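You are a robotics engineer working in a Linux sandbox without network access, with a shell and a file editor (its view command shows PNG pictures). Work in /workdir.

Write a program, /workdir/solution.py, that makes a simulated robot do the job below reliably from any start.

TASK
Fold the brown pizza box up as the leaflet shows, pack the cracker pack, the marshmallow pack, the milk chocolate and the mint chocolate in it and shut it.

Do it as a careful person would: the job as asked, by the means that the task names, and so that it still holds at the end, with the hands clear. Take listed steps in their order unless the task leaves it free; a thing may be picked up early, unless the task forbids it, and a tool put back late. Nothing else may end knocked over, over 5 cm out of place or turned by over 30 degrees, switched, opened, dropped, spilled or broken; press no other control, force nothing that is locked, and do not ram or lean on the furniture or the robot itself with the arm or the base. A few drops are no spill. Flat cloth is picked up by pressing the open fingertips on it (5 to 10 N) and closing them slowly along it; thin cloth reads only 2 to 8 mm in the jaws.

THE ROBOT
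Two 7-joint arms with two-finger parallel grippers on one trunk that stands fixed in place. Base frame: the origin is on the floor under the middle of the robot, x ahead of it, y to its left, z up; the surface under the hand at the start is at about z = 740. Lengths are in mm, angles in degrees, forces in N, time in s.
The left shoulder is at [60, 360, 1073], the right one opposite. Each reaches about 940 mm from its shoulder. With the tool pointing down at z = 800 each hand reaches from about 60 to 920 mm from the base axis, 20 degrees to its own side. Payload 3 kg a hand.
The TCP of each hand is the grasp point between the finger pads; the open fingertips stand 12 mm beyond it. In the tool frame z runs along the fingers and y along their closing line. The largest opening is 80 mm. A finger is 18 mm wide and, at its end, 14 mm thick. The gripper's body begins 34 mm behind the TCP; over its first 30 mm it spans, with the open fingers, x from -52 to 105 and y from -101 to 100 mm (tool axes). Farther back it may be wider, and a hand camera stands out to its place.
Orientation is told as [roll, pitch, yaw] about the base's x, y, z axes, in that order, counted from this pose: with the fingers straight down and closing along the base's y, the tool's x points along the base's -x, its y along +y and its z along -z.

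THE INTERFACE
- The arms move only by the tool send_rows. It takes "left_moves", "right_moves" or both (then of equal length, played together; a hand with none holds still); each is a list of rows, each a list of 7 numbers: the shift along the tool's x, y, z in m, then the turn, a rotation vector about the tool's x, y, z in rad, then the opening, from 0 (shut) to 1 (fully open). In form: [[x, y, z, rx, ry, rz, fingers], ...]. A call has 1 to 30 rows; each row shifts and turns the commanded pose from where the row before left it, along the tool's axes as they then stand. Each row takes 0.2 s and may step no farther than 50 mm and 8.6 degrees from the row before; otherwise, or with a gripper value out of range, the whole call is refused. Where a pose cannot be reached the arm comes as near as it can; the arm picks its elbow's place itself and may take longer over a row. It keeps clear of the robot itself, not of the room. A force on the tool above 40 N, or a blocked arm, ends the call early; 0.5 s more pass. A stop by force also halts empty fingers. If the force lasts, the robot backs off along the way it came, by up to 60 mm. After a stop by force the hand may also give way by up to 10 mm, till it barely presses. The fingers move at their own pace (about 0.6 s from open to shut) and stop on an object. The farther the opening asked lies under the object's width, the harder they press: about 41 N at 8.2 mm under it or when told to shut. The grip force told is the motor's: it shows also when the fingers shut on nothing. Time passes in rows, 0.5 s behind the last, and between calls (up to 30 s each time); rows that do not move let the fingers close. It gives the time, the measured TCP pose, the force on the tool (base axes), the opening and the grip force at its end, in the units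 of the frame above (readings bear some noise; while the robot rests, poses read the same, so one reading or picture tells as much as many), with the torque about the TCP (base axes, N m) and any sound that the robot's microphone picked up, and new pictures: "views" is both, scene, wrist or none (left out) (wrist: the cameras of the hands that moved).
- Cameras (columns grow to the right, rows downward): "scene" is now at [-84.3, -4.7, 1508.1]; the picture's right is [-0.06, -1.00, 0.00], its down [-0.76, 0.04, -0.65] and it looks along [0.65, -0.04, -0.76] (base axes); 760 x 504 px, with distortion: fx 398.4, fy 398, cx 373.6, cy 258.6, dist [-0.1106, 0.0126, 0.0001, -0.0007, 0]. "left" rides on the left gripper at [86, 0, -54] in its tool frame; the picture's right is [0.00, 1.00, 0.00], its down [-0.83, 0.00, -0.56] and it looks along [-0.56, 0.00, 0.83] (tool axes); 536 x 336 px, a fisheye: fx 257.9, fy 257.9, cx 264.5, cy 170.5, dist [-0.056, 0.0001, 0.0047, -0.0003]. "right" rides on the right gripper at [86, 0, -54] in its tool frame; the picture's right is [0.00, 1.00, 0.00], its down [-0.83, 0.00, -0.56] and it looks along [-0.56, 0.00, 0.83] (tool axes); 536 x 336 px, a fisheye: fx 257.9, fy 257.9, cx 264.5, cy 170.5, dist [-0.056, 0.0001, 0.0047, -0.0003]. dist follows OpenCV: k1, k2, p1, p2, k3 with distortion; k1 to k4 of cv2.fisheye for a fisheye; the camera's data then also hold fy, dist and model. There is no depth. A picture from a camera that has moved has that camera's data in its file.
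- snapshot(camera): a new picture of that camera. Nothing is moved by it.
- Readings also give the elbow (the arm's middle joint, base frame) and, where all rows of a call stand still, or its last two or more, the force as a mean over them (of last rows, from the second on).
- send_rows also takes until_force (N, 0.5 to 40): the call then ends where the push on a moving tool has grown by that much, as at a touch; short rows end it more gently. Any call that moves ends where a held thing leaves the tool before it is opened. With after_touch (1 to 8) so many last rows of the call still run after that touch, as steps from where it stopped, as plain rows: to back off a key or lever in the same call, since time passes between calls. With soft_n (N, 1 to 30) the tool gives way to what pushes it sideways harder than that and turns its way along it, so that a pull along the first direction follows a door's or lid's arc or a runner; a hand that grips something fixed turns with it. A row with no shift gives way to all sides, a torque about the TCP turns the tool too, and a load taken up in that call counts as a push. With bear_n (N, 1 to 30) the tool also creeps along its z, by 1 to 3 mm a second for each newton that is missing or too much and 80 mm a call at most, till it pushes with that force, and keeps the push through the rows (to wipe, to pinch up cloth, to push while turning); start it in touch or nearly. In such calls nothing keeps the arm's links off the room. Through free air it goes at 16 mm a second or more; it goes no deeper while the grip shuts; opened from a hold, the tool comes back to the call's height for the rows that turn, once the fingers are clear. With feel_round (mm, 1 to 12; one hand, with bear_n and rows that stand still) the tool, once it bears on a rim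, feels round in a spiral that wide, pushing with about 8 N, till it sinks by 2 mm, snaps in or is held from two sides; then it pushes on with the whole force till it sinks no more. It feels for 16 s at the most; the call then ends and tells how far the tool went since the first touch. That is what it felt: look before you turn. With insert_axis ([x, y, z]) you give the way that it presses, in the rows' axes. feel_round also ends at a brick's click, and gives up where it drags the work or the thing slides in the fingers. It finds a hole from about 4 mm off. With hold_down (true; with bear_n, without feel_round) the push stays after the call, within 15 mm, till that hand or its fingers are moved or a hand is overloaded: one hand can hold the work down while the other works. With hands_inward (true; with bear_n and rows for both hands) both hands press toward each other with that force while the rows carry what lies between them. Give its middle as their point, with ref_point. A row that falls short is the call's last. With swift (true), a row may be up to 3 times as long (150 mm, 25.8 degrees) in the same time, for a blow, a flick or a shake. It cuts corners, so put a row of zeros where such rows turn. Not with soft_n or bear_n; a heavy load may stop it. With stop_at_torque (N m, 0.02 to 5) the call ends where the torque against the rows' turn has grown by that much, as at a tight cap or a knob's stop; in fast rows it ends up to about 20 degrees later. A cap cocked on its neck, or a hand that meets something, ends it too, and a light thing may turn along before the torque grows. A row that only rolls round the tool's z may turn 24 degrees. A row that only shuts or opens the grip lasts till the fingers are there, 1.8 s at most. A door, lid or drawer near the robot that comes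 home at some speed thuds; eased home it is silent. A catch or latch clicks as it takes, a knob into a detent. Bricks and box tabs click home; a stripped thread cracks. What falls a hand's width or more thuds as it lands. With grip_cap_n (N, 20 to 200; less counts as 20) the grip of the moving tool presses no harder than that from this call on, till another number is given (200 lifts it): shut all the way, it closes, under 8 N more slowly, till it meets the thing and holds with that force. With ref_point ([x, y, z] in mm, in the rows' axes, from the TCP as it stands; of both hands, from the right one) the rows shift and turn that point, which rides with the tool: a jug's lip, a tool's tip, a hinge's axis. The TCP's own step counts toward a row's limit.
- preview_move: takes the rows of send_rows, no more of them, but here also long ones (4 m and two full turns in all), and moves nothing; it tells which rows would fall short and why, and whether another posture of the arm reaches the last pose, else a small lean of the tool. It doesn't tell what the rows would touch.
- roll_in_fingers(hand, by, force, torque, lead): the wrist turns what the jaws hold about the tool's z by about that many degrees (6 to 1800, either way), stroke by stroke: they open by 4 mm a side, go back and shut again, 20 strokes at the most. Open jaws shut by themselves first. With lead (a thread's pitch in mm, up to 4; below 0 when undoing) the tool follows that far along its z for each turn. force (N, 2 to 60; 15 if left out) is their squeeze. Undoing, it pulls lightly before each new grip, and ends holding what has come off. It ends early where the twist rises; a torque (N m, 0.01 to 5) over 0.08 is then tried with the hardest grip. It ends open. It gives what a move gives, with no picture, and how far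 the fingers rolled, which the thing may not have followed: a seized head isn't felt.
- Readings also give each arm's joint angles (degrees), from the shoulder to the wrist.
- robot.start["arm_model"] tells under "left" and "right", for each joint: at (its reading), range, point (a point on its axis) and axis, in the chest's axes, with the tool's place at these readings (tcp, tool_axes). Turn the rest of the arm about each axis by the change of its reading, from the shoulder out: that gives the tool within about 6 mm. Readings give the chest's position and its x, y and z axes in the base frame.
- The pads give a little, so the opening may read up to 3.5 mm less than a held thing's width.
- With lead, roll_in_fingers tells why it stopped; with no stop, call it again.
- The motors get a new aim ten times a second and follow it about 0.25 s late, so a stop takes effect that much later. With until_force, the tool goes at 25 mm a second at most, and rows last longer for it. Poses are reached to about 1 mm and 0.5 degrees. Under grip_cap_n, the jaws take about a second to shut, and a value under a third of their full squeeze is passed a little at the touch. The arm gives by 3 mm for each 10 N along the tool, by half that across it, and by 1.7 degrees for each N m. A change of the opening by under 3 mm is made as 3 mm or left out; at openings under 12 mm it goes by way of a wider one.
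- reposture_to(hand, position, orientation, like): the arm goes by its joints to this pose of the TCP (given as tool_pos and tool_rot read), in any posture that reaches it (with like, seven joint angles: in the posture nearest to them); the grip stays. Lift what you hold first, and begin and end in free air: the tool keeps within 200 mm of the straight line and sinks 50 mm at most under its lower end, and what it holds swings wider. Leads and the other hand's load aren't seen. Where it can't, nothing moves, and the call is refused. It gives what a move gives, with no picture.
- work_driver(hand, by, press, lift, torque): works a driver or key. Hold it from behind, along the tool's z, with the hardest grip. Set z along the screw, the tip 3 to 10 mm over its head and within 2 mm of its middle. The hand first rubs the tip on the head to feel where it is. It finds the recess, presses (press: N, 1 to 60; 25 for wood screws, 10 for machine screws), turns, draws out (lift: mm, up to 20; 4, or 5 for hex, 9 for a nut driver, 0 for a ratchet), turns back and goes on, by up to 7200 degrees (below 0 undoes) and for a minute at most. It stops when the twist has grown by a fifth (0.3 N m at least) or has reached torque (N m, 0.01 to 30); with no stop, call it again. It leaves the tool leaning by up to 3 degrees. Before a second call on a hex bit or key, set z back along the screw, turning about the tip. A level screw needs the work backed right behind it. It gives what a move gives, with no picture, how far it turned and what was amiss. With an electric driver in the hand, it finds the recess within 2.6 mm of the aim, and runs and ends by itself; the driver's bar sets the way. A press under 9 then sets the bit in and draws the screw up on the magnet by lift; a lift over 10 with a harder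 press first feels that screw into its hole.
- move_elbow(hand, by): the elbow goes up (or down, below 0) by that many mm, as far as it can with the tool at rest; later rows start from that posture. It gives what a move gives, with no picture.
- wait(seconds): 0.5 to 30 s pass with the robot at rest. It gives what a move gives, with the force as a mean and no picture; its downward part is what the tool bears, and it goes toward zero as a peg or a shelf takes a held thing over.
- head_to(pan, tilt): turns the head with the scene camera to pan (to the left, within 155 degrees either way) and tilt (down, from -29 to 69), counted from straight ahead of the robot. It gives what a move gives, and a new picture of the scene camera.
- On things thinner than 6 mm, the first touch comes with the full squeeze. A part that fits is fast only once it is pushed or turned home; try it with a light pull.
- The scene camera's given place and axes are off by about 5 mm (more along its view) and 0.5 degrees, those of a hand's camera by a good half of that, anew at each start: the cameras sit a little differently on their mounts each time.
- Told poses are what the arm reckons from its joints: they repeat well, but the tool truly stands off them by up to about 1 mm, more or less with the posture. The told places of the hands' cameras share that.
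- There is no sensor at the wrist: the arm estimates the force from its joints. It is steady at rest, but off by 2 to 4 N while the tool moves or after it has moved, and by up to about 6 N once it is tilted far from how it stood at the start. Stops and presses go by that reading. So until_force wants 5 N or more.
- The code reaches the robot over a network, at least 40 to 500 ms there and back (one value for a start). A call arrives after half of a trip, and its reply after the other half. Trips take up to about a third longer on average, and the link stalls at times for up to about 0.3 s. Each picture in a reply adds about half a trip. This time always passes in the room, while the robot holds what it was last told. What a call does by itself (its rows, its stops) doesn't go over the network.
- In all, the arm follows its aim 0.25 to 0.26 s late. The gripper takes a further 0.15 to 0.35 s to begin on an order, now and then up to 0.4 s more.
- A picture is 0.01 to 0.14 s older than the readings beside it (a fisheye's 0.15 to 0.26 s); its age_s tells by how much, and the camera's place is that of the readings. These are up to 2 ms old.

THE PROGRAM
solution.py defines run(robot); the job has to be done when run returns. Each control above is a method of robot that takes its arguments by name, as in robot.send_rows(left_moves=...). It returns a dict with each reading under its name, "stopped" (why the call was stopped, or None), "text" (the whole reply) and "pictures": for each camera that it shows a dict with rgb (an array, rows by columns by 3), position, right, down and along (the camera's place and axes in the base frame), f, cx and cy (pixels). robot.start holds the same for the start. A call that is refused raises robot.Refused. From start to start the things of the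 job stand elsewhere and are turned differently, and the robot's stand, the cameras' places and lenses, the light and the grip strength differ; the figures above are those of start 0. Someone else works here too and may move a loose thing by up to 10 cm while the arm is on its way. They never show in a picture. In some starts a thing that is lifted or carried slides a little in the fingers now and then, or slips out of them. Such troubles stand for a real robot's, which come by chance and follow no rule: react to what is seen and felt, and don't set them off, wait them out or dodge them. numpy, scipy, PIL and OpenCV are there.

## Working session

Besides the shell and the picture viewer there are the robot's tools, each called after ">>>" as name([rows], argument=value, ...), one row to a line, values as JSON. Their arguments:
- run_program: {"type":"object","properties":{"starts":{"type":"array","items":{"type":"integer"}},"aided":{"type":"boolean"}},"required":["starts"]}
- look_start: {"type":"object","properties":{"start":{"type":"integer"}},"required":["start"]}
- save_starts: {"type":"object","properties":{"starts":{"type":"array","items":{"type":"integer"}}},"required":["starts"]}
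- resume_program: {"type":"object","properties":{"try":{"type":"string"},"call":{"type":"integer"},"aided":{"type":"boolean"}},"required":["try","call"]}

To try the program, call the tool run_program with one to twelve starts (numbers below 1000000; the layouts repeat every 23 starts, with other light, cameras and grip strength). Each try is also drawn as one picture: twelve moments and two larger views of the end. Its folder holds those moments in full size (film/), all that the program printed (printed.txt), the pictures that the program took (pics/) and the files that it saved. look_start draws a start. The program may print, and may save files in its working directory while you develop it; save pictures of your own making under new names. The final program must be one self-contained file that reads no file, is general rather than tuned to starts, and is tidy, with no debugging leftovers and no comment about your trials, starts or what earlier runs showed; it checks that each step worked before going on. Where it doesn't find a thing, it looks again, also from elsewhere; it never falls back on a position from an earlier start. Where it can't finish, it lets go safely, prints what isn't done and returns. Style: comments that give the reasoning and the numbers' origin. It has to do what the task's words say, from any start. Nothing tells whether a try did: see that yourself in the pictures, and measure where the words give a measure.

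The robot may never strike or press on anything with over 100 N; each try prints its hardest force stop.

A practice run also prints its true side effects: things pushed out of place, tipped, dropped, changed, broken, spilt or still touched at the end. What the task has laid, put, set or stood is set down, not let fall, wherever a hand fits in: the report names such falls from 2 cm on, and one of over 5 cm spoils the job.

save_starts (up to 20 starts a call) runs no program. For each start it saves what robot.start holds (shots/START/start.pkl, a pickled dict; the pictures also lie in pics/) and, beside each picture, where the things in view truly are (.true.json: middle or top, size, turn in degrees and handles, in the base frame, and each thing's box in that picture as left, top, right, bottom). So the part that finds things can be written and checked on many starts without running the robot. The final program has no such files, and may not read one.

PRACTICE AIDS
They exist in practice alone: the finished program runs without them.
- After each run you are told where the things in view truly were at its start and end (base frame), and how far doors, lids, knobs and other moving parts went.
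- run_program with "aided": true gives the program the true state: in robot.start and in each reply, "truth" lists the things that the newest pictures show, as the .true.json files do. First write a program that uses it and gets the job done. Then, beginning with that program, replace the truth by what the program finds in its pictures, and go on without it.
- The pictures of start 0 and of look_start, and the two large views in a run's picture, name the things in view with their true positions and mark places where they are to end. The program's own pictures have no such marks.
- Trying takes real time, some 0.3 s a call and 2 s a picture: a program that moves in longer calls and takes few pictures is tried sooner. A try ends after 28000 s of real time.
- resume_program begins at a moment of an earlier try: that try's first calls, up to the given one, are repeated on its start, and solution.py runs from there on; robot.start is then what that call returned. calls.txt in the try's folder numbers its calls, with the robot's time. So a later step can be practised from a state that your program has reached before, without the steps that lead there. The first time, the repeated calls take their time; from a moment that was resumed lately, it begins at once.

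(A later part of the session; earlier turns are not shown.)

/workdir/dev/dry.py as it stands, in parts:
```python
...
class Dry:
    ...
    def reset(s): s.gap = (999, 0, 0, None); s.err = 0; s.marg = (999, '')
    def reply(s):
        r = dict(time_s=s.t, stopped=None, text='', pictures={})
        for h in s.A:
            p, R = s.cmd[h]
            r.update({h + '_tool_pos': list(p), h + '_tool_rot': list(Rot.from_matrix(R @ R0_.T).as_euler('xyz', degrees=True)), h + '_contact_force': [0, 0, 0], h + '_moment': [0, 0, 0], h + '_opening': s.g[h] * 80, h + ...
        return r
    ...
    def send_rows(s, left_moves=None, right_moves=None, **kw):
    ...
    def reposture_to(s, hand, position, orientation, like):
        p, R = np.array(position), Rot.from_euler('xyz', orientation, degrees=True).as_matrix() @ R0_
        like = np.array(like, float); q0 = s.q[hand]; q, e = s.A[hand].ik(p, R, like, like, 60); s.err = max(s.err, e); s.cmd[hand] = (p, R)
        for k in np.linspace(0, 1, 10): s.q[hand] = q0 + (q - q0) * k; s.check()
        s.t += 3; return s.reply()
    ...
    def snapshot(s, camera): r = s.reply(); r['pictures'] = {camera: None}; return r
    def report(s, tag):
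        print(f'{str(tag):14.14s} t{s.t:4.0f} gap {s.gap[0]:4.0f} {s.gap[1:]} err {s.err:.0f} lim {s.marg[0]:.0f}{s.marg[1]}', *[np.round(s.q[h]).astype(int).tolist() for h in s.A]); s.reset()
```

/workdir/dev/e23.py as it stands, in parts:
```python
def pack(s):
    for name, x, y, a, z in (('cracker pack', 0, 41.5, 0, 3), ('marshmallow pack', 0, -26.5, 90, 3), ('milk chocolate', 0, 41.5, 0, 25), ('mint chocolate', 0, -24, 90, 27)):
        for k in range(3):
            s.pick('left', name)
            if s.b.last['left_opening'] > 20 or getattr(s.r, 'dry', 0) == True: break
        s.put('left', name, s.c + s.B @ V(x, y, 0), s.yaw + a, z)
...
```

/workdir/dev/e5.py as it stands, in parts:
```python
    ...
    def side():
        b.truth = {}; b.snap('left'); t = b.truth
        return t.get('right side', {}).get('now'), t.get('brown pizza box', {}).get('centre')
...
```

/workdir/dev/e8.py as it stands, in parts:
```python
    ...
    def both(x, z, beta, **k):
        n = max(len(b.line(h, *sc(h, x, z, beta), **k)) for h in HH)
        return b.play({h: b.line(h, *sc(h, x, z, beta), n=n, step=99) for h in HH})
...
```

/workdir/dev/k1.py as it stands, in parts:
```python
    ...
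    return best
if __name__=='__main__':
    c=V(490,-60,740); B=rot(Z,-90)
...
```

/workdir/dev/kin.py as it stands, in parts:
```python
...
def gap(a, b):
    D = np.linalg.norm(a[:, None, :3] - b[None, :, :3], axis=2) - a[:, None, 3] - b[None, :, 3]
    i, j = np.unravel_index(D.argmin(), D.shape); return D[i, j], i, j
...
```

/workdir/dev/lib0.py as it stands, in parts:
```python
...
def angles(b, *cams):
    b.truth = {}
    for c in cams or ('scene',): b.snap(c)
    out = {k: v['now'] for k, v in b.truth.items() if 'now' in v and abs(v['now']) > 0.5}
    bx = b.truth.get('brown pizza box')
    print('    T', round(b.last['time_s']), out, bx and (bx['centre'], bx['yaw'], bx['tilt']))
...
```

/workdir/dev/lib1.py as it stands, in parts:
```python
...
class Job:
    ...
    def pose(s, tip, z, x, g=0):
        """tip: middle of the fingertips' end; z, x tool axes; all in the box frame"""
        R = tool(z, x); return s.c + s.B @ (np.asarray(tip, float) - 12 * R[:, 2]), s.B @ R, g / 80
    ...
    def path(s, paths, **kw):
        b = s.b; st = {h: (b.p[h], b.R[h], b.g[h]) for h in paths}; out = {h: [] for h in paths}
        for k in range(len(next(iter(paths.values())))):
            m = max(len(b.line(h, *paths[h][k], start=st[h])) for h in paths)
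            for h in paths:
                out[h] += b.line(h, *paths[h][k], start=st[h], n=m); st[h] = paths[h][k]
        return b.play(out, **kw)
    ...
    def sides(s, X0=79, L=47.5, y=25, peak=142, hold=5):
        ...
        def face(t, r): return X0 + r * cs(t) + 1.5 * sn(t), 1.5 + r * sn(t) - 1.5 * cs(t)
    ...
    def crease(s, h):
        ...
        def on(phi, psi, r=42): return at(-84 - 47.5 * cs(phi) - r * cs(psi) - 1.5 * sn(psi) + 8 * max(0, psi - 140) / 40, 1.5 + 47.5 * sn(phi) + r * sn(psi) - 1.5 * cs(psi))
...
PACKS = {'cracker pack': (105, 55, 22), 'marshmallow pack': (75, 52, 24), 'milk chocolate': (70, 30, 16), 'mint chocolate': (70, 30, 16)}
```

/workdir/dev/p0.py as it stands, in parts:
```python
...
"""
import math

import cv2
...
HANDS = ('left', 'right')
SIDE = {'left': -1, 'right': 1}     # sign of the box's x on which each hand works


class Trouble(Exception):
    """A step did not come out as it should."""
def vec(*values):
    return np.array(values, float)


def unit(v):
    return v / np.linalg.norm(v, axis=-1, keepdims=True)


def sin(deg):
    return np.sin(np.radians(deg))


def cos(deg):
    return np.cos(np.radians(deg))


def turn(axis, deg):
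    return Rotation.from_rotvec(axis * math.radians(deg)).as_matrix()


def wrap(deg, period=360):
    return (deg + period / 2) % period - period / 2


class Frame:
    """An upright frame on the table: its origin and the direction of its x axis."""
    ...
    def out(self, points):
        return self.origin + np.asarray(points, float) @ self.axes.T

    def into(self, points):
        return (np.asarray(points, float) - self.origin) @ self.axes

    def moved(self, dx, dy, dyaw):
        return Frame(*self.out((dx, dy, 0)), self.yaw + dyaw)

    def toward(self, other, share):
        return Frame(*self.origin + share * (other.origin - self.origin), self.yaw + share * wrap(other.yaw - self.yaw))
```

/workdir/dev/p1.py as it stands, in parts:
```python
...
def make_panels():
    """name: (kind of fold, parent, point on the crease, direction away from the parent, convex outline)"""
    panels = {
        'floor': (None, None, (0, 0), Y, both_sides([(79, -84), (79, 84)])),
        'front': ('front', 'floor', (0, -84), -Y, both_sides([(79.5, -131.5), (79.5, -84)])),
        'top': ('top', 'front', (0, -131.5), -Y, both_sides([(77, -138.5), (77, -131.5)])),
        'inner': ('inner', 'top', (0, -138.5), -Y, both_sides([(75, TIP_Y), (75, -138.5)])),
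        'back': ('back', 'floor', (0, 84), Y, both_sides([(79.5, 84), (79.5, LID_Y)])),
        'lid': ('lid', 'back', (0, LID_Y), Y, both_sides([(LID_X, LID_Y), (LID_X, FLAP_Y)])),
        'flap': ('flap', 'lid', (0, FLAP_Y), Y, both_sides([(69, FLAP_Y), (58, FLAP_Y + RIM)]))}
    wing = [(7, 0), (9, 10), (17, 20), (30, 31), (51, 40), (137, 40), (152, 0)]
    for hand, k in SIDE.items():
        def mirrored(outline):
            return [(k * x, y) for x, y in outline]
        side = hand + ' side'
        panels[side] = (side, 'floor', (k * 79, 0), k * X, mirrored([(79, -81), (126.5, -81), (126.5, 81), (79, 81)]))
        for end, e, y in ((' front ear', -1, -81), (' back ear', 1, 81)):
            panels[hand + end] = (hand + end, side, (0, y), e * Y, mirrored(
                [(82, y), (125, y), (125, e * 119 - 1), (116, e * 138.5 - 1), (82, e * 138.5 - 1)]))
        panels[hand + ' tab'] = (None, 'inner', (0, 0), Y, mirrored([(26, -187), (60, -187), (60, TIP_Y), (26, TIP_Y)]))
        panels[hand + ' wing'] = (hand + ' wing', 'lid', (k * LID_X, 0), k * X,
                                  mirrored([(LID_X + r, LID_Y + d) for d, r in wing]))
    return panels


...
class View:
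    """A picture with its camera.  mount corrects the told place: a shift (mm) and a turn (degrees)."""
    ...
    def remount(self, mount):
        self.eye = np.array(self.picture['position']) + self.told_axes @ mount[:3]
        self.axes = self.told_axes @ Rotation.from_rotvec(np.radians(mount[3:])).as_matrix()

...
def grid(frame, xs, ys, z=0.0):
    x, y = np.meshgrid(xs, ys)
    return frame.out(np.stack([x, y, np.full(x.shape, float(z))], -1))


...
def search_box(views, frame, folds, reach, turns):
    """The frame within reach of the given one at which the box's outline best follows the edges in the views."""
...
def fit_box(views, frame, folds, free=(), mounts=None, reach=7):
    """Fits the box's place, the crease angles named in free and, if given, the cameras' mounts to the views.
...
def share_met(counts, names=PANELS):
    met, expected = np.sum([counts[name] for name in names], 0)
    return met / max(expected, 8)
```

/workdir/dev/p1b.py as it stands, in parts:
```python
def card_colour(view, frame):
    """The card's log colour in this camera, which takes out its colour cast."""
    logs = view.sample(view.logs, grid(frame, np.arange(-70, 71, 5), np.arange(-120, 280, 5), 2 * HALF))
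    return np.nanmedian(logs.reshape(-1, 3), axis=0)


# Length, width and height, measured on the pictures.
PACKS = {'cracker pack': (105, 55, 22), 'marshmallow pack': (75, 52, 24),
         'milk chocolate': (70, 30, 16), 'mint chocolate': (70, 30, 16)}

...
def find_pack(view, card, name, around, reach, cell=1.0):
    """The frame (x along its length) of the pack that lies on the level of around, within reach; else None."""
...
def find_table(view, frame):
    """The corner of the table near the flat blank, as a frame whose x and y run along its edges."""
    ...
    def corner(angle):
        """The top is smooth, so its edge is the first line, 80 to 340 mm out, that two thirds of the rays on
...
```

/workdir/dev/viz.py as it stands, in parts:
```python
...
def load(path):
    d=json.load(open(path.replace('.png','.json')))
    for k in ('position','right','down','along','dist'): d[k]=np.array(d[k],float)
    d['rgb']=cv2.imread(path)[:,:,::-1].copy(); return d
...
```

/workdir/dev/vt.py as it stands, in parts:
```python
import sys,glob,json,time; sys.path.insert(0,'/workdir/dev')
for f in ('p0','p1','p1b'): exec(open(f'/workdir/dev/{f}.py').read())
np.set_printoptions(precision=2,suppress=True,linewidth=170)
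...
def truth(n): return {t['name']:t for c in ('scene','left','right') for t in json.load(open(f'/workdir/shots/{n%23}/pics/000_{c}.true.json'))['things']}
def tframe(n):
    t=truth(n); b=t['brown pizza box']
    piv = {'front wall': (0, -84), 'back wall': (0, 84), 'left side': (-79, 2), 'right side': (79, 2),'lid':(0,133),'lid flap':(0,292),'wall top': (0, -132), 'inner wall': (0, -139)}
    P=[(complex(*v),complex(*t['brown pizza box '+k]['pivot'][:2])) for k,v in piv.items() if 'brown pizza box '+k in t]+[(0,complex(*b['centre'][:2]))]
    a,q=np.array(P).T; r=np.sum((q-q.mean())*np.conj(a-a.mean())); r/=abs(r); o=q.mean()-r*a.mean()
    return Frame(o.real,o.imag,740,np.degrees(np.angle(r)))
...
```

```bash
cd /workdir; python3 - <<'E'
s=open('dev/p0.py').read()
s=s.replace("import math\n","import itertools\nimport math\nimport re\nfrom collections import namedtuple\n")
s=s.replace("""SIDE = {'left': -1, 'right': 1}     # sign of the box's x on which each hand works
""","""SIDE = {'left': -1, 'right': 1}     # sign of the box's x on which each hand works
TABLE_Z = 740
Pose = namedtuple('Pose', 'p R opening')        # of a hand: its TCP, its axes and its jaws
""")
s=s.replace("""    def moved(self""","""    def pose(self, pose):
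        return Pose(self.out(pose.p), self.axes @ pose.R, pose.opening)

    def moved(self""")
open('dev/p0.py','w').write(s)
E
cat > dev/p2.py <<'E'


# ---------------------------------------------------------------------------------------------------
# The arms
# ---------------------------------------------------------------------------------------------------
TIP = 12                            # the fingertips stand this far beyond the TCP
FINGER_X, FINGER_Y = 9, 14          # half a finger's width, and its thickness at the tip
DOWN = np.diag([-1.0, 1.0, -1.0])   # the tool's axes at the orientation [0, 0, 0]
SHOULDER = {hand: vec(60, -360 * k, 1073) for hand, k in SIDE.items()}
# From the arm model: upper arm and forearm span 719 mm, the wrist's middle lies 210 mm behind the TCP and
# 88 mm beside the tool's axis, and joint 7 turns from -209 to 119.
STRETCH = 705


class Slip(Trouble):
    """What the jaws held has left them."""


def hand_at(tip, along, camera, opening=0):
    """The pose with the middle of the fingertips at tip, the fingers along a direction and the camera to a side."""
    z = unit(along)
    x = unit(camera - z * (z @ camera))
    return Pose(np.asarray(tip, float) - TIP * z, np.array([x, np.cross(z, x), z]).T, opening)


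def corner_at(point, outward, lean=0, camera=1):
    """Shut fingers whose lower edge is at the point, ready to push against outward.  The hand leans outward by
    lean; its camera is on the outer side (1) or the inner one (-1)."""
    across = outward * cos(lean) - Z * sin(lean)
    return hand_at(point + FINGER_X * across, -Z * cos(lean) - outward * sin(lean), camera * across)


def raised(pose, up):
    return pose._replace(p=pose.p + up * Z)


def drawn_back(pose, distance):
    return pose._replace(p=pose.p - distance * pose.R[:, 2])


def reach_of(hand, pose):
    """How far the arm has to span for the pose (p may be many points), and about where its joint 7 then stands."""
    x, y, z = np.moveaxis((SHOULDER[hand] - pose.p) @ pose.R, -1, 0)
    twist = wrap(45 - SIDE[hand] * np.degrees(np.arctan2(y, x)), 360) - 45
    beyond, radius = twist - np.clip(twist, -203, 113), np.hypot(x, y)
    return np.sqrt((z + 210) ** 2 + radius ** 2 + 88 ** 2 - 2 * 88 * radius * cos(beyond)), twist


class Arms:
    """Moves the hands through poses in the base frame.  Keeps the commanded poses, from which rows count."""

    def __init__(self, robot):
        self.robot, self.reply = robot, robot.start
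        self.aim = {hand: self.measured(hand) for hand in HANDS}

    def measured(self, hand):
        R = Rotation.from_euler('xyz', self.reply[hand + '_tool_rot'], degrees=True).as_matrix() @ DOWN
        return Pose(vec(*self.reply[hand + '_tool_pos']), R, self.opening(hand))

    def opening(self, hand):
        return self.reply[hand + '_opening']

    def force(self, hand):
        return vec(*self.reply[hand + '_contact_force'])

    def wait(self, seconds):
        self.reply = self.robot.wait(seconds=seconds)

    def take_measured(self, hand):
        self.aim[hand] = self.measured(hand)._replace(opening=self.aim[hand].opening)

    def reposture(self, hand, pose, elbow_out=True):
        """Goes to a pose in free air, in a set posture: rows alone let the posture drift.  With the elbows out
        and low, both hands can work close together.  Says whether the robot could do it."""
        span, twist = reach_of(hand, pose)
        x, y, _ = pose.p - SHOULDER[hand]
        like = [-25, 30, 53, 133, -42, 36, twist + 36] if elbow_out else [
            SIDE[hand] * math.degrees(math.atan2(y, x)), span / 8 - 25, 0, 250 - span / 4, 0, 40, twist]
        rpy = Rotation.from_matrix(pose.R @ DOWN).as_euler('xyz', degrees=True)
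        try:
            self.reply = self.robot.reposture_to(hand=hand, position=pose.p.tolist(), orientation=rpy.tolist(),
                                                 like=np.clip(like, -205, 135).tolist())
        except self.robot.Refused:
            return False
        self.take_measured(hand)
        return not self.reply['stopped']

    def track(self, paths, step=40, rows=1):
        """Cuts straight moves through the poses into rows of at most step mm and 8 degrees, alike for both hands."""
        tracks, last = {hand: [] for hand in paths}, self.aim
        for poses in zip(*paths.values()):
            goals = dict(zip(paths, poses))
            shifts = {h: goal.p - last[h].p for h, goal in goals.items()}
            turns = {h: Rotation.from_matrix(last[h].R.T @ goal.R) for h, goal in goals.items()}
            n = math.ceil(max(rows, *(np.linalg.norm(s) / step for s in shifts.values()),
                              *(math.degrees(t.magnitude()) / 8 for t in turns.values())))
            for h, goal in goals.items():
                tracks[h] += [Pose(last[h].p + shifts[h] * k / n,
                                   last[h].R @ Rotation.from_rotvec(turns[h].as_rotvec() * k / n).as_matrix(),
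                                   goal.opening) for k in range(1, n + 1)]
            last = goals
        return tracks

    def send(self, tracks, **options):
        """One call.  Gives the number of the row in which it was stopped, or 0."""
        for hand, track in tracks.items():
            options[hand + '_moves'] = [
                [*(a.R.T @ (b.p - a.p) / 1000).tolist(), *Rotation.from_matrix(a.R.T @ b.R).as_rotvec().tolist(),
                 float(np.clip(b.opening / 80, 0, 1))] for a, b in zip([self.aim[hand]] + track, track)]
        self.reply = self.robot.send_rows(**options)
        self.aim.update({hand: track[-1] for hand, track in tracks.items()})
        stopped = self.reply['stopped']
        for hand in HANDS:
            if stopped or hand + ' hand out of reach' in self.reply['text']:
                self.take_measured(hand)
        if stopped and 'held thing' in stopped:
            raise Slip(stopped)
        row = re.search(r'row (\d+)', stopped or '')
        return int(row[1]) if row else int(bool(stopped))

    def move(self, paths, step=40, rows=1, **options):
        """Moves the hands through their lists of poses.  A brief peak of force stops the robot and makes both
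        hands give way; they then rejoin their paths a little before that row.  A third stop is a real obstacle."""
        tracks, stops = self.track(paths, step, rows), 0
        goals = {hand: track[-1] for hand, track in tracks.items()}
        while any(tracks.values()):
            before = dict(self.aim)
            row = self.send({hand: track[:30] for hand, track in tracks.items()}, **options)
            if row:
                stops += 1
                if stops == 3:
                    raise Trouble(self.reply['stopped'])
                length = len(max(tracks.values(), key=len))
                tracks = {h: ([before[h]] + tracks.get(h, [before[h]] * length))[max(row - 3, 0):] for h in HANDS}
                rejoin = self.track({hand: track[:1] for hand, track in tracks.items()}, step=6)
                tracks = {hand: rejoin[hand] + track[1:] for hand, track in tracks.items()}
            else:
                rest = {hand: track[30:] for hand, track in tracks.items()}
                tracks = self.track(rest, 45)
        if any(np.linalg.norm(self.aim[hand].p - goal.p) > 1 for hand, goal in goals.items()):
            self.send({hand: track[:30] for hand, track in self.track({h: [g] for h, g in goals.items()}, step).items()})
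            if any(np.linalg.norm(self.aim[hand].p - goal.p) > 8 for hand, goal in goals.items()):
                raise Trouble('a pose is out of reach')

    def lower(self, hand, pose, force):
        """Goes to the pose unless it meets this force on the way.  Says whether it got there."""
        return not self.send(self.track({hand: [pose]}, step=5), until_force=force)
E
```

```text
(no output)
```

```bash
cd /workdir; python3 - <<'E'
s=open('dev/p2.py').read()
s=s.replace("math.degrees(t.magnitude()) / 8 for t in turns.values())))","math.degrees(t.magnitude()) / 8 for t in turns.values())) - 1e-6)")
s=s.replace("""        x, y, _ = pose.p - SHOULDER[hand]
        like = [-25, 30, 53, 133, -42, 36, twist + 36] if elbow_out else [
            SIDE[hand] * math.degrees(math.atan2(y, x)), span / 8 - 25, 0, 250 - span / 4, 0, 40, twist]
""","""        x, y, _ = pose.p - SHOULDER[hand]
        like = [-25, 30, 53, 133, -42, 36, min(twist + 36, 115)] if elbow_out else [
            SIDE[hand] * math.degrees(math.atan2(y, x)), span / 8 - 25, 0, min(250 - span / 4, 150), 0, 40,
            np.clip(twist, -205, 115)]
""").replace("like=np.clip(like, -205, 135).tolist())","like=[float(angle) for angle in like])")
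open('dev/p2.py','w').write(s)
E
cat > dev/p3.py <<'E'


# ---------------------------------------------------------------------------------------------------
# Room on the table.  The table's frame has its origin at the near corner, x toward the back and y to the left.
# ---------------------------------------------------------------------------------------------------
DEPTH = 530                         # the leaflet stands at the back of the table, 575 mm from the front edge
Grasp = namedtuple('Grasp', 'hand pose width plain')        # the pose is told in the pack's frame


def on_table(table, points):
    """How far the points lie inside the table's edges."""
    return table.into(points)[..., :2].min(-1)


def block(frame, half_width, front, back, height):
    return frame.moved(0, (front + back) / 2, 0), (2 * half_width, back - front, height)


def clearance(points, blocks):
    """The distance of each point from the nearest block: (the frame under its middle, its size)."""
    gaps = [np.linalg.norm((abs(frame.into(points)) - vec(*size) / (2, 2, 1)).clip(0), axis=-1) for frame, size in blocks]
    return np.min(gaps + [np.full(points.shape[:-1], 100.0)], 0)


def footprint(name):
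    length, width, _ = PACKS[name]
    return np.array([(x * length / 2, y * width / 2, 0) for x in np.linspace(-1, 1, 5) for y in (-1, 0, 1)])


def hand_points(pose):
    """Points on the fingers, which flare to 28 mm, and on the underside of the gripper's body and its camera."""
    fingers = [(x, k * (pose.opening / 2 + y), z) for x in (-FINGER_X, FINGER_X) for k in (-1, 1)
               for y, z in ((0, TIP), (FINGER_Y, TIP), (28, -8))]
    body = [(x, y, z) for x in (-31, 31) for y in range(-100, 101, 25) for z in (-34, -70)]
    return pose.p + np.array(fingers + body + [(-52, 0, -34), (-52, 0, -70), (105, 0, -40)]) @ pose.R.T


def ways_to_grasp(name):
    """(cost, pose in the pack's frame, width between the jaws).  A plain grasp, from straight above across the
    middle, costs nothing.  The others lean, take the pack by an end or askew, and so reach up to 140 mm farther."""
    for quarter, lean, end, skew, tilt in itertools.product(
            range(4), (0, 15, 30, 45, -15, -25), (0, 0.7, 1, -0.7, -1), (0, 12, -12, 25, -25), (0, 10, -10)):
        length, width = PACKS[name][:2][::-1 if quarter % 2 else 1]
        between = width / cos(skew) + 2 * FINGER_X * abs(sin(skew))
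        if between > 75 or end * lean < 0:
            continue
        place = Frame(0, 0, 0, 90 * quarter).moved(-end * (length / 2 - 1 - width / 2 * abs(sin(skew))), 0, skew)
        R = turn(X, tilt) @ turn(Y, -lean) @ np.diag([1.0, -1.0, -1.0])
        # Upright fingertips end a third of the way up the pack; leaning ones keep 4 mm off the table.
        tip = max(PACKS[name][2] / 3, 4 + FINGER_X * abs(sin(lean)) + (between / 2 + 20) * abs(sin(tilt)))
        cost = abs(lean) / 12 + 3 * abs(end) + abs(skew) / 6 + abs(tilt) / 2.5 + max(0, between - 60) / 2.5
        yield cost, place.pose(Pose((tip + TIP * cos(lean)) * Z, R, min(80, between + 18))), width


def best_grasp(name, pack, blocks):
    """The cheapest grasp that an arm reaches and that keeps the hand off the blocks, with its cost."""
    best = math.inf, None
    for cost, local, width in sorted(ways_to_grasp(name), key=lambda way: way[0]):
        if cost > best[0]:
            break
        pose = pack.pose(local)
        for hand in HANDS:
            span, twist = reach_of(hand, pose)
            # The left hand is the one that packs, and its joint 7 stands at -45 to 45 over the box.
            total = cost + 0.8 * max(0, span - STRETCH + 5) + (hand == 'right') + abs(twist) / 500
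            if span < 716 and total < best[0] and clearance(hand_points(pose), blocks).min() > 2:
                best = total, Grasp(hand, local, width, cost == 0 and hand == 'left' and span < STRETCH + 3)
    return best


def free_spot(name, pack, grasp, table, keep_off, others):
    """Where to lay the pack: off the blocks keep_off, with room for the fingers, in the left hand's plain reach."""
    shifts = grid(Frame(0, 0, 0, 0), np.arange(300, 850, 8), np.arange(-250, 700, 8)).reshape(-1, 1, 3)
    shifts = shifts[(on_table(table, shifts) > 30)[:, 0] & (table.into(shifts)[:, 0, 0] < DEPTH - 50)]
    plain = Pose(20 * Z, DOWN, PACKS[name][1] + 18)
    best = math.inf, None
    for angle in (0, 30, -30, 60, -60, 90, -90):
        frame = Frame(0, 0, TABLE_Z, pack.yaw + angle)
        outline, held = frame.out(footprint(name)) + shifts, frame.pose(grasp.pose)
        room = np.minimum(clearance(outline, keep_off + others), on_table(table, outline)).min(1)
        hand = np.concatenate([hand_points(held), hand_points(frame.pose(plain))[:12]]) + shifts
        span, twist = reach_of(grasp.hand, held._replace(p=held.p + shifts[:, 0]))
        turned = twist - reach_of(grasp.hand, pack.pose(grasp.pose))[1]
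        later = np.linalg.norm((shifts[:, 0] - SHOULDER['left'])[:, :2], axis=1)
        cost = ((14 - room).clip(0) + (8 - clearance(hand, others).min(1)).clip(0) - room.clip(0, 35) / 15
                + (span - STRETCH).clip(0) + (420 - span).clip(0) + (abs(twist + 45) - 150).clip(0) + (abs(turned) - 150).clip(0)
                + (later - 765).clip(0) / 4 + np.linalg.norm((shifts[:, 0] - pack.origin)[:, :2], axis=1) / 120 + abs(angle) / 90)
        if cost.min() < best[0]:
            best = cost.min(), Frame(*shifts[cost.argmin(), 0, :2], TABLE_Z, frame.yaw)
    return best


def place_box(table, poses, supported, overhanging=(), near=None):
    """The box frame at which the arms reach these (hand, pose), the supported points (x, y, margin) lie on the
    table and the overhanging ones beyond it.  Best is square to the robot, a little to the right of its middle."""
    shifts = grid(Frame(0, 0, 0, 0), np.arange(420, 620, 3), np.arange(-280, 140, 3)).reshape(-1, 3)
    best = math.inf, None
    for yaw in np.arange(-125, -84, 5) if near is None else near.yaw + np.arange(-25, 26, 5):
        frame = Frame(0, 0, TABLE_Z, yaw)
        cost = np.linalg.norm(shifts - (480, -115, 0), axis=1) / 50 + abs(yaw + 90) / 4
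        if near is not None:
            cost += np.linalg.norm((shifts - near.origin)[:, :2], axis=1) / 25 + abs(yaw - near.yaw) / 4
        for hand, pose in poses:
            pose = frame.pose(pose)
            pose = pose._replace(p=pose.p + shifts)
            # Nearer than 360 mm to its own shoulder, an arm swings its wrist inward, toward the other one.
            cost += (reach_of(hand, pose)[0] - STRETCH + 10).clip(0) + (table.into(pose.p)[:, 0] - DEPTH + 30).clip(0)
            cost += (360 - np.linalg.norm((pose.p - SHOULDER[hand])[:, :2], axis=1)).clip(0)
        for sign, points in ((1, supported), (-1, overhanging)):
            for x, y, margin in points:
                cost += (margin - sign * on_table(table, frame.out((x, y, 0)) + shifts)).clip(0)
        if cost.min() < best[0]:
            best = cost.min(), Frame(*shifts[cost.argmin(), :2], TABLE_Z, yaw)
    return best[1]


def apart(a, b, lever=200):
    """How far two frames are apart, with their turn counted at this distance."""
    return np.linalg.norm(a.origin - b.origin) + lever * abs(math.radians(wrap(a.yaw - b.yaw)))


def between_frames(a, b, step):
    return [a.toward(b, share) for share in np.linspace(0, 1, int(apart(a, b) / step) + 2)]


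# ---------------------------------------------------------------------------------------------------
# Poses at the box, in the box frame
# ---------------------------------------------------------------------------------------------------
SIDE_Y, WING_Y = 25, 227            # where the fingers push: the flat blank balances at the first


def lookout(hand):
    """High over the hand's own side; its camera then sees the whole box."""
    return hand_at((SIDE[hand] * 130, 40, 220), -Z, SIDE[hand] * X, 80)


def edge_grip(hand, frame, y, tilt):
    """Shut fingers on the table against the side edge of the blank, leaning by tilt toward their shoulder."""
    outward, point = SIDE[hand] * X, vec(SIDE[hand] * (FLOOR_X + WALL), y, 0)
    pose = corner_at(point, outward, -3)
    Q = turn(unit(np.cross(Z, frame.into(SHOULDER[hand]) - point)), tilt)
    pose = Pose(point + Q @ (pose.p - point), Q @ pose.R, 0)
    return raised(pose, -(pose.p + pose.R @ vec(0, 0, TIP))[2] + abs(pose.R[2, :2]) @ (FINGER_X, FINGER_Y))


def edge_grips(frame):
    """The grip on both edges that is nearest to the point of balance and in reach, and its y."""
    for y, tilt in ((SIDE_Y, 0), (SIDE_Y, 6), (-40, 6), (-100, 6), (-100, 12), (-100, 17)):
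        grips = {hand: edge_grip(hand, frame, y, 0) for hand in HANDS}
        for hand in HANDS:
            if reach_of(hand, frame.pose(grips[hand]))[0] > STRETCH - 8:
                grips[hand] = edge_grip(hand, frame, y, tilt)
        if all(reach_of(hand, frame.pose(grip))[0] < STRETCH - 8 for hand, grip in grips.items()):
            break
    return grips, y


def on_lid(back, lid, along, inside=0.0):
    """The point so far along the lid from its crease and so far off its inner side, at these two crease angles."""
    slope = back + lid
    return vec(0, FLOOR_Y + BACK * cos(back) + along * cos(slope) - inside * sin(slope),
               HALF + BACK * sin(back) + along * sin(slope) + inside * cos(slope))


def on_flap(back, lid, flap, along, inside=0.0):
    slope = back + lid + flap
    return on_lid(back, lid, LID) + along * vec(0, cos(slope), sin(slope)) + inside * vec(0, -sin(slope), cos(slope))


def rear_finger_at(point, lean=0):
    """The wide open right hand with the tip of its rear pad at the point; the front finger is lower by lean."""
    return hand_at(point - 40 * vec(0, cos(lean), sin(lean)), vec(0, sin(lean), -cos(lean)), X, 80)


def backstop(x, y, z):
    """The left hand's shut fingers behind the back wall, leaning out of the right hand's way."""
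    return corner_at(vec(x, y + FINGER_X, z), vec(-sin(40), cos(40), 0), 35)


def front_clamp(x=0, z=10, lean=0, opening=30):
    """The left hand astride the finished front wall."""
    return hand_at((x, -80.5, z), -Z * cos(lean) + X * sin(lean), -X, opening)


def plan_places(table):
    """Where the box is to lie for its walls, for its flap, and for packing and shutting."""
    squeezes = [(h, corner_at(vec(SIDE[h] * x, y, 0), SIDE[h] * X, -6)) for h in HANDS for x, y in ((131, SIDE_Y), (119, WING_Y))]
    ears = [(h, hand_at((SIDE[h] * x, y, 31), -Z, SIDE[h] * X)) for h in HANDS for x, y in ((79, -123), (125, -75))]
    # The front wall is lifted from beyond the table's edge, while its crease lies on the table.
    walls = place_box(table, squeezes + ears, [(0, -FLOOR_Y, 20), (-131, SIDE_Y, 10), (131, SIDE_Y, 10)],
                      [(x, TIP_Y + 7, 14) for x in (-FINGER_Y, 0, FINGER_Y)])
    flap = [('right', corner_at(vec(0, FLAP_Y + RIM + 5, 0), Y, -6, -1)), ('left', front_clamp())]
    shut = [('right', hand_at((0, FLAP_Y + 13, 16), -Z, X)), ('right', rear_finger_at(vec(0, -20, 50))),
            ('left', backstop(-25, 100, 32))]
    corners = [(x, -87, 10) for x in (-FLOOR_X, FLOOR_X)]
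    flap_place = place_box(table, flap, [(0, -FLOOR_Y, 5), (0, FLAP_Y + RIM, 30)], near=walls)
    return walls, flap_place, place_box(table, shut, corners, near=flap_place)
E
cat > /tmp/t6.py <<'E'
exec(open('/workdir/dev/vt.py').read())
for f in ('p2','p3'): exec(open(f'/workdir/dev/{f}.py').read())
import pickle; T=pickle.load(open('/workdir/dev/tables.pkl','rb'))
for n in range(23):
    F=Frame(*T[n]); b=tframe(n); t0=time.time()
    P=plan_places(F); g,y=edge_grips(b)
    print(n,np.round(F.origin[:2]),*[(round(p.origin[0]),round(p.origin[1]),round(p.yaw)) for p in P],y,[round(float(reach_of(h,b.pose(g[h]))[0])) for h in HANDS],round(math.degrees(math.acos(-g['left'].R[2,2]))),round(time.time()-t0,1))
E
python3 /tmp/t6.py
```

```text
0 [252. -82.] (447, -31, -90) (441, -43, -90) (456, -61, -90) 25 [587, 313] 3 0.1
1 [ 321. -149.] (498, -106, -90) (471, -121, -90) (501, -151, -90) 25 [665, 352] 3 0.1
2 [250. -85.] (444, -31, -90) (438, -37, -90) (456, -61, -90) 25 [649, 347] 3 0.1
3 [ 285. -116.] (477, -67, -90) (462, -94, -90) (474, -109, -90) 25 [678, 354] 3 0.1
4 [361.  21.] (549, -40, -90) (477, -25, -105) (519, 23, -115) 25 [676, 450] 3 0.1
5 [288. -50.] (507, -124, -90) (471, -121, -90) (483, -64, -95) 25 [653, 352] 3 0.1
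6 [ 282. -373.] (450, -37, -90) (441, -43, -90) (441, -43, -90) 25 [529, 316] 3 0.1
7 [250. -92.] (450, -34, -90) (441, -43, -90) (456, -67, -90) 25 [535, 337] 3 0.1
8 [287. -53.] (498, -109, -85) (471, -121, -90) (468, -52, -90) 25 [632, 410] 3 0.1
9 [ 319. -150.] (498, -106, -90) (471, -121, -90) (501, -151, -90) 25 [676, 346] 3 0.1
10 [ 332. -325.] (495, -100, -90) (468, -112, -90) (468, -112, -90) 25 [588, 356] 3 0.1
11 [ 322. -147.] (498, -106, -90) (471, -121, -90) (504, -151, -90) -100 [687, 382] 14 0.1
12 [ 215. -120.] (444, -31, -90) (438, -37, -90) (456, -61, -90) 25 [651, 369] 3 0.1
13 [251. -89.] (447, -34, -90) (441, -43, -90) (456, -64, -90) 25 [647, 355] 3 0.1
14 [321. -81.] (507, -124, -90) (471, -121, -90) (504, -88, -100) 25 [625, 409] 3 0.1
15 [285. -49.] (498, -109, -85) (471, -121, -90) (468, -52, -90) 25 [550, 388] 3 0.1
16 [281. -42.] (498, -109, -85) (471, -121, -90) (465, -46, -90) 25 [601, 392] 3 0.1
17 [ 337. -324.] (498, -106, -90) (471, -121, -90) (471, -121, -90) 25 [487, 347] 3 0.1
18 [ 289. -118.] (477, -73, -90) (462, -94, -90) (477, -112, -90) 25 [574, 372] 3 0.1
19 [323. -83.] (483, -79, -90) (465, -103, -90) (501, -85, -100) 25 [679, 389] 3 0.1
20 [250. -81.] (444, -28, -90) (438, -37, -90) (453, -61, -90) 25 [610, 342] 3 0.1
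21 [ 357. -117.] (498, -106, -90) (471, -121, -90) (516, -139, -90) 25 [679, 367] 8 0.1
22 [ 384. -378.] (498, -106, -90) (477, -139, -90) (486, -133, -90) 25 [535, 427] 3 0.1
```

```bash
cd /workdir; cat > dev/p4.py <<'E'


# ---------------------------------------------------------------------------------------------------
# The job
# ---------------------------------------------------------------------------------------------------
# Where each pack goes, in this order: x, y, the direction of its length and the height of its underside.  The floor
# has no room for all four and the fingers, so the chocolates lie on the big packs, 43 mm high under a lid at 46.
PLACES = {'cracker pack': (0, 45, 0, 3), 'marshmallow pack': (0, -26, 90, 3),
          'milk chocolate': (0, 45, 0, 25), 'mint chocolate': (0, -26, 90, 27)}


class Job:
    def __init__(self, robot):
        self.robot, self.arms = robot, Arms(robot)
        self.mounts = {camera: np.zeros(6) for camera in ('scene', *HANDS)}
        self.card = {}              # the card's colour in each camera
        self.box = self.table = self.places = None
        self.folds = {}             # the angle of each crease that is not flat
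        self.packs = {}             # the frames of the packs that lie on the table
        self.views = []

    # ---- Moving ----

    def go(self, hand, *poses, **options):
        """One hand through poses in the box frame."""
        self.arms.move({hand: [self.box.pose(pose) for pose in poses]}, **options)

    def go_together(self, hands, at, *points, **options):
        """The hands through the poses at(hand, *point) in the box frame."""
        self.arms.move({hand: [self.box.pose(at(hand, *point)) for point in points] for hand in hands}, **options)

    def rise(self, hands, height):
        aim = self.arms.aim
        self.arms.move({hand: [raised(aim[hand], max(0, TABLE_Z + height - aim[hand].p[2]))] for hand in hands})

    def fly(self, hand, pose, elbow_out=True):
        """To a high pose in the base frame, well above all that lies on the table."""
        self.rise([hand], 160)
        if not self.arms.reposture(hand, pose, elbow_out):
            self.arms.move({hand: [pose]})

    def stand_aside(self, *hands):
        """Out of the other hand's way and of the scene camera's view."""
        for hand in hands:
            pose = Pose(vec(470, -400 * SIDE[hand], TABLE_Z + 300), DOWN, 80)
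            if np.linalg.norm(self.arms.aim[hand].p - pose.p) > 5:
                self.fly(hand, pose, elbow_out=False)

    def let_go(self):
        """Opens both hands a little and draws them out along their fingers."""
        opened = {hand: self.arms.aim[hand]._replace(opening=min(80, self.arms.opening(hand) + 14)) for hand in HANDS}
        self.arms.move({hand: [pose] for hand, pose in opened.items()}, rows=3, grip_cap_n=200)
        self.arms.move({hand: [drawn_back(pose, 50 * (pose.p[2] < TABLE_Z + 200))] for hand, pose in opened.items()}, 10)

    def feel_table(self, poses):
        """The table's true height under poses whose fingertips just touch it by reckoning.  The arms' reckoning
        is off by up to 1 mm, too much for card of 3 mm.  A finger beyond the table's edge feels nothing."""
        self.go_together(poses, lambda hand, up: raised(poses[hand], up), (8,))
        self.go_together(poses, lambda hand, up: raised(poses[hand], up), (-2.5,), step=1.5)
        felt = {hand: self.arms.measured(hand).p[2] - self.box.pose(pose).p[2] for hand, pose in poses.items()}
        if max(felt.values()) > 2.2:
            raise Trouble('a finger came down on the card')
        return {hand: height if height > -1.6 else 0.3 for hand, height in felt.items()}

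    # ---- Seeing ----

    def view(self, camera):
        return View(camera, self.robot.snapshot(camera=camera)['pictures'][camera], self.mounts[camera])

    def find_blank(self):
        """Finds the flat blank with the scene camera, turning the head if need be."""
        self.stand_aside(*HANDS)
        for pan, tilt in ((-5, 50), (-25, 55), (15, 45)):
            self.robot.head_to(pan=pan, tilt=tilt)
            scene = self.view('scene')
            frame = search_box([scene], Frame(550, -50, TABLE_Z, -90), {}, 300, range(-120, 121, 3))
            frame, _, counts = fit_box([scene], frame, {}, reach=12)
            if share_met(counts) > 0.4:
                return scene, frame
        raise Trouble('the blank is nowhere to be seen')

    def calibrate(self, frame):
        """The cameras sit up to 11 mm off their told places.  Two views from each hand, turned 120 degrees against
        each other, tell these errors apart from the blank's place."""
        x, y, _ = frame.out((0, 40, 0))
        views = []
        for ahead, yaw in ((-80, 30), (60, 150)):
            poses = {hand: Pose(vec(min(x, 560) + ahead, y - 170 * k, TABLE_Z + 190), turn(Z, k * yaw) @ DOWN, 80)
                     for hand, k in SIDE.items()}
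            if views:
                self.arms.move({hand: [pose] for hand, pose in poses.items()})
            else:
                for hand, pose in poses.items():
                    self.fly(hand, raised(pose, 0))
            self.arms.wait(0.5)
            views += [self.view(hand) for hand in HANDS]
        frame = search_box(views, frame, {}, 120, range(-30, 31, 2))
        mounts = {hand: np.zeros(6) for hand in HANDS}
        for reach in (12, 7):
            frame, _, counts = fit_box(views, frame, {}, mounts=mounts, reach=reach)
        self.mounts.update(mounts)
        return views, frame, share_met(counts)

    def survey(self):
        """Calibrates the cameras on the blank and finds the table's corner and the packs."""
        for _ in range(3):
            self.mounts = {camera: np.zeros(6) for camera in self.mounts}
            scene, rough = self.find_blank()
            views, self.box, share = self.calibrate(rough)
            if share < 0.5 or apart(rough, self.box) > 40:      # hidden, or moved between the pictures
                continue
            self.mounts['scene'][:3] = (self.box.origin - rough.origin) @ scene.told_axes
            scene.remount(self.mounts['scene'])
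            self.box, _, _ = fit_box(views + [scene], self.box, {}, mounts=self.mounts)
            self.card = {view.name: card_colour(view, self.box) for view in views + [scene]}
            self.table = next(filter(None, (find_table(view, self.box) for view in [scene] + views)), None)
            if self.table:
                self.places = plan_places(self.table)
                self.find_packs(PACKS, scene)
                return
        raise Trouble('the blank or the table was not made out')

    def find_packs(self, names, scene=None):
        """Seeks the packs all over the table: with the scene camera, then from above with the left hand's."""
        missing = list(names)
        for spot in (None, (520, 150), (700, 250), (680, -30)):
            if spot:
                self.fly('left', Pose(vec(*spot, TABLE_Z + 240), turn(Z, -30) @ DOWN, 80), elbow_out=False)
                view = self.view('left')
            elif scene:
                view = scene
            else:
                self.stand_aside(*HANDS)
                view = self.view('scene')
            for name in list(missing):
                found = find_pack(view, self.card[view.name], name, Frame(680, 50, TABLE_Z, 0), 420, 2)
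                if found:
                    self.packs[name] = found
                    missing.remove(name)
            if not missing:
                return
            self.stand_aside('right')
        raise Trouble('not found: ' + ', '.join(missing))

    def see_packs(self, hand):
        """Brings up to date the packs that lie near the hand's camera.  Gives the names of those that it sees."""
        view, seen = self.view(hand), []
        for name, last in self.packs.items():
            found = find_pack(view, self.card[hand], name, last, 170)
            if found and np.linalg.norm((found.origin - view.eye)[:2]) < 220:
                self.packs[name] = Frame(*found.origin, last.yaw + wrap(found.yaw - last.yaw, 180))
                seen.append(name)
        return seen

    def look(self):
        """Takes both hands to their lookouts and finds the box anew."""
        self.rise(HANDS, 120)
        goals = {hand: self.box.pose(lookout(hand)) for hand in HANDS}
        # A hand that is out of reach of its lookout looks from as near to it as it gets.
        for hand, goal in goals.items():
            while reach_of(hand, goals[hand])[0] > STRETCH - 20:
                goals[hand] = goal._replace(p=goals[hand].p + 10 * unit((SHOULDER[hand] - goal.p) * (1, 1, 0)))
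        self.arms.move({hand: [self.arms.aim[hand]._replace(p=goal.p)] for hand, goal in goals.items()})
        for hand, goal in goals.items():
            self.fly(hand, goal)
        self.views = [self.view(hand) for hand in HANDS]
        self.locate()

    def locate(self):
        frame, _, counts = fit_box(self.views, self.box, self.folds)
        if share_met(counts) < 0.4:
            frame = search_box(self.views, self.box, self.folds, 120, range(-45, 46, 2))
            frame, _, counts = fit_box(self.views, frame, self.folds)
        self.share = share_met(counts)
        if share_met(counts) < 0.25:
            raise Trouble('the box is not to be seen')
        self.box = frame

    # ---- Taking packs ----

    def blocks_beside(self, name):
        return [(frame, PACKS[other]) for other, frame in self.packs.items() if other != name]

    def box_blocks(self):
        """What stands up of the box."""
        return [block(self.box, 82, -87, 87, 51), block(self.box, 78, 87, FLAP_Y + 30, 42)] if self.folds else []

    def grasp_for(self, name):
        return best_grasp(name, self.packs[name], self.blocks_beside(name) + self.box_blocks())

    def pick(self, name):
        """Looks at the pack from above its grasp, takes it and checks the jaws.  Gives the grasp."""
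        for _ in range(6):
            grasp, before = self.grasp_for(name)[1], self.packs[name]
            if not grasp:
                raise Trouble('no way to take the ' + name)
            hand, above = grasp.hand, raised(before.pose(grasp.pose), 85)
            self.stand_aside(*set(HANDS) - {hand})
            self.fly(hand, raised(above, 70), elbow_out=False)
            self.arms.move({hand: [above]}, 20)
            if name not in self.see_packs(hand):
                self.find_packs([name])
                continue
            pose = self.packs[name].pose(grasp.pose)
            if apart(before, self.packs[name], 40) > 6 and self.grasp_for(name)[1] != grasp:
                continue
            self.arms.move({hand: [raised(pose, 32)]}, 15)
            if self.arms.lower(hand, pose, 12):
                self.arms.move({hand: [pose._replace(opening=0)]}, grip_cap_n=20)
                # The pads give by up to 3.5 mm; a grasp that is askew may stay wider.
                if -5 < self.arms.opening(hand) - grasp.width < pose.opening - grasp.width - 12 + 9 * (grasp.width > 60):
                    return grasp
                self.arms.move({hand: [pose]}, rows=2)
        raise Trouble('could not take the ' + name)

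    def release(self, hand, width):
        opened = self.arms.aim[hand]._replace(opening=min(80, max(width, self.arms.opening(hand)) + 7))
        self.arms.move({hand: [opened]}, rows=3)
        self.arms.move({hand: [raised(opened, 45)]}, 12)
        self.arms.move({hand: [raised(opened, 85)._replace(opening=80)]}, grip_cap_n=200)

    def shift(self, name, keep_off):
        """Lays a pack where it is out of the way and easy to take, lifting it no more than its way needs."""
        grasp = self.pick(name)
        start, others = self.packs[name], self.blocks_beside(name) + self.box_blocks()
        goal = free_spot(name, start, grasp, self.table, keep_off, others)[1]
        way, held = between_frames(start, goal, 25), grasp.pose._replace(opening=0)
        low = np.concatenate([frame.out(np.vstack([footprint(name), hand_points(grasp.pose)])) for frame in way[1:-1] or way])
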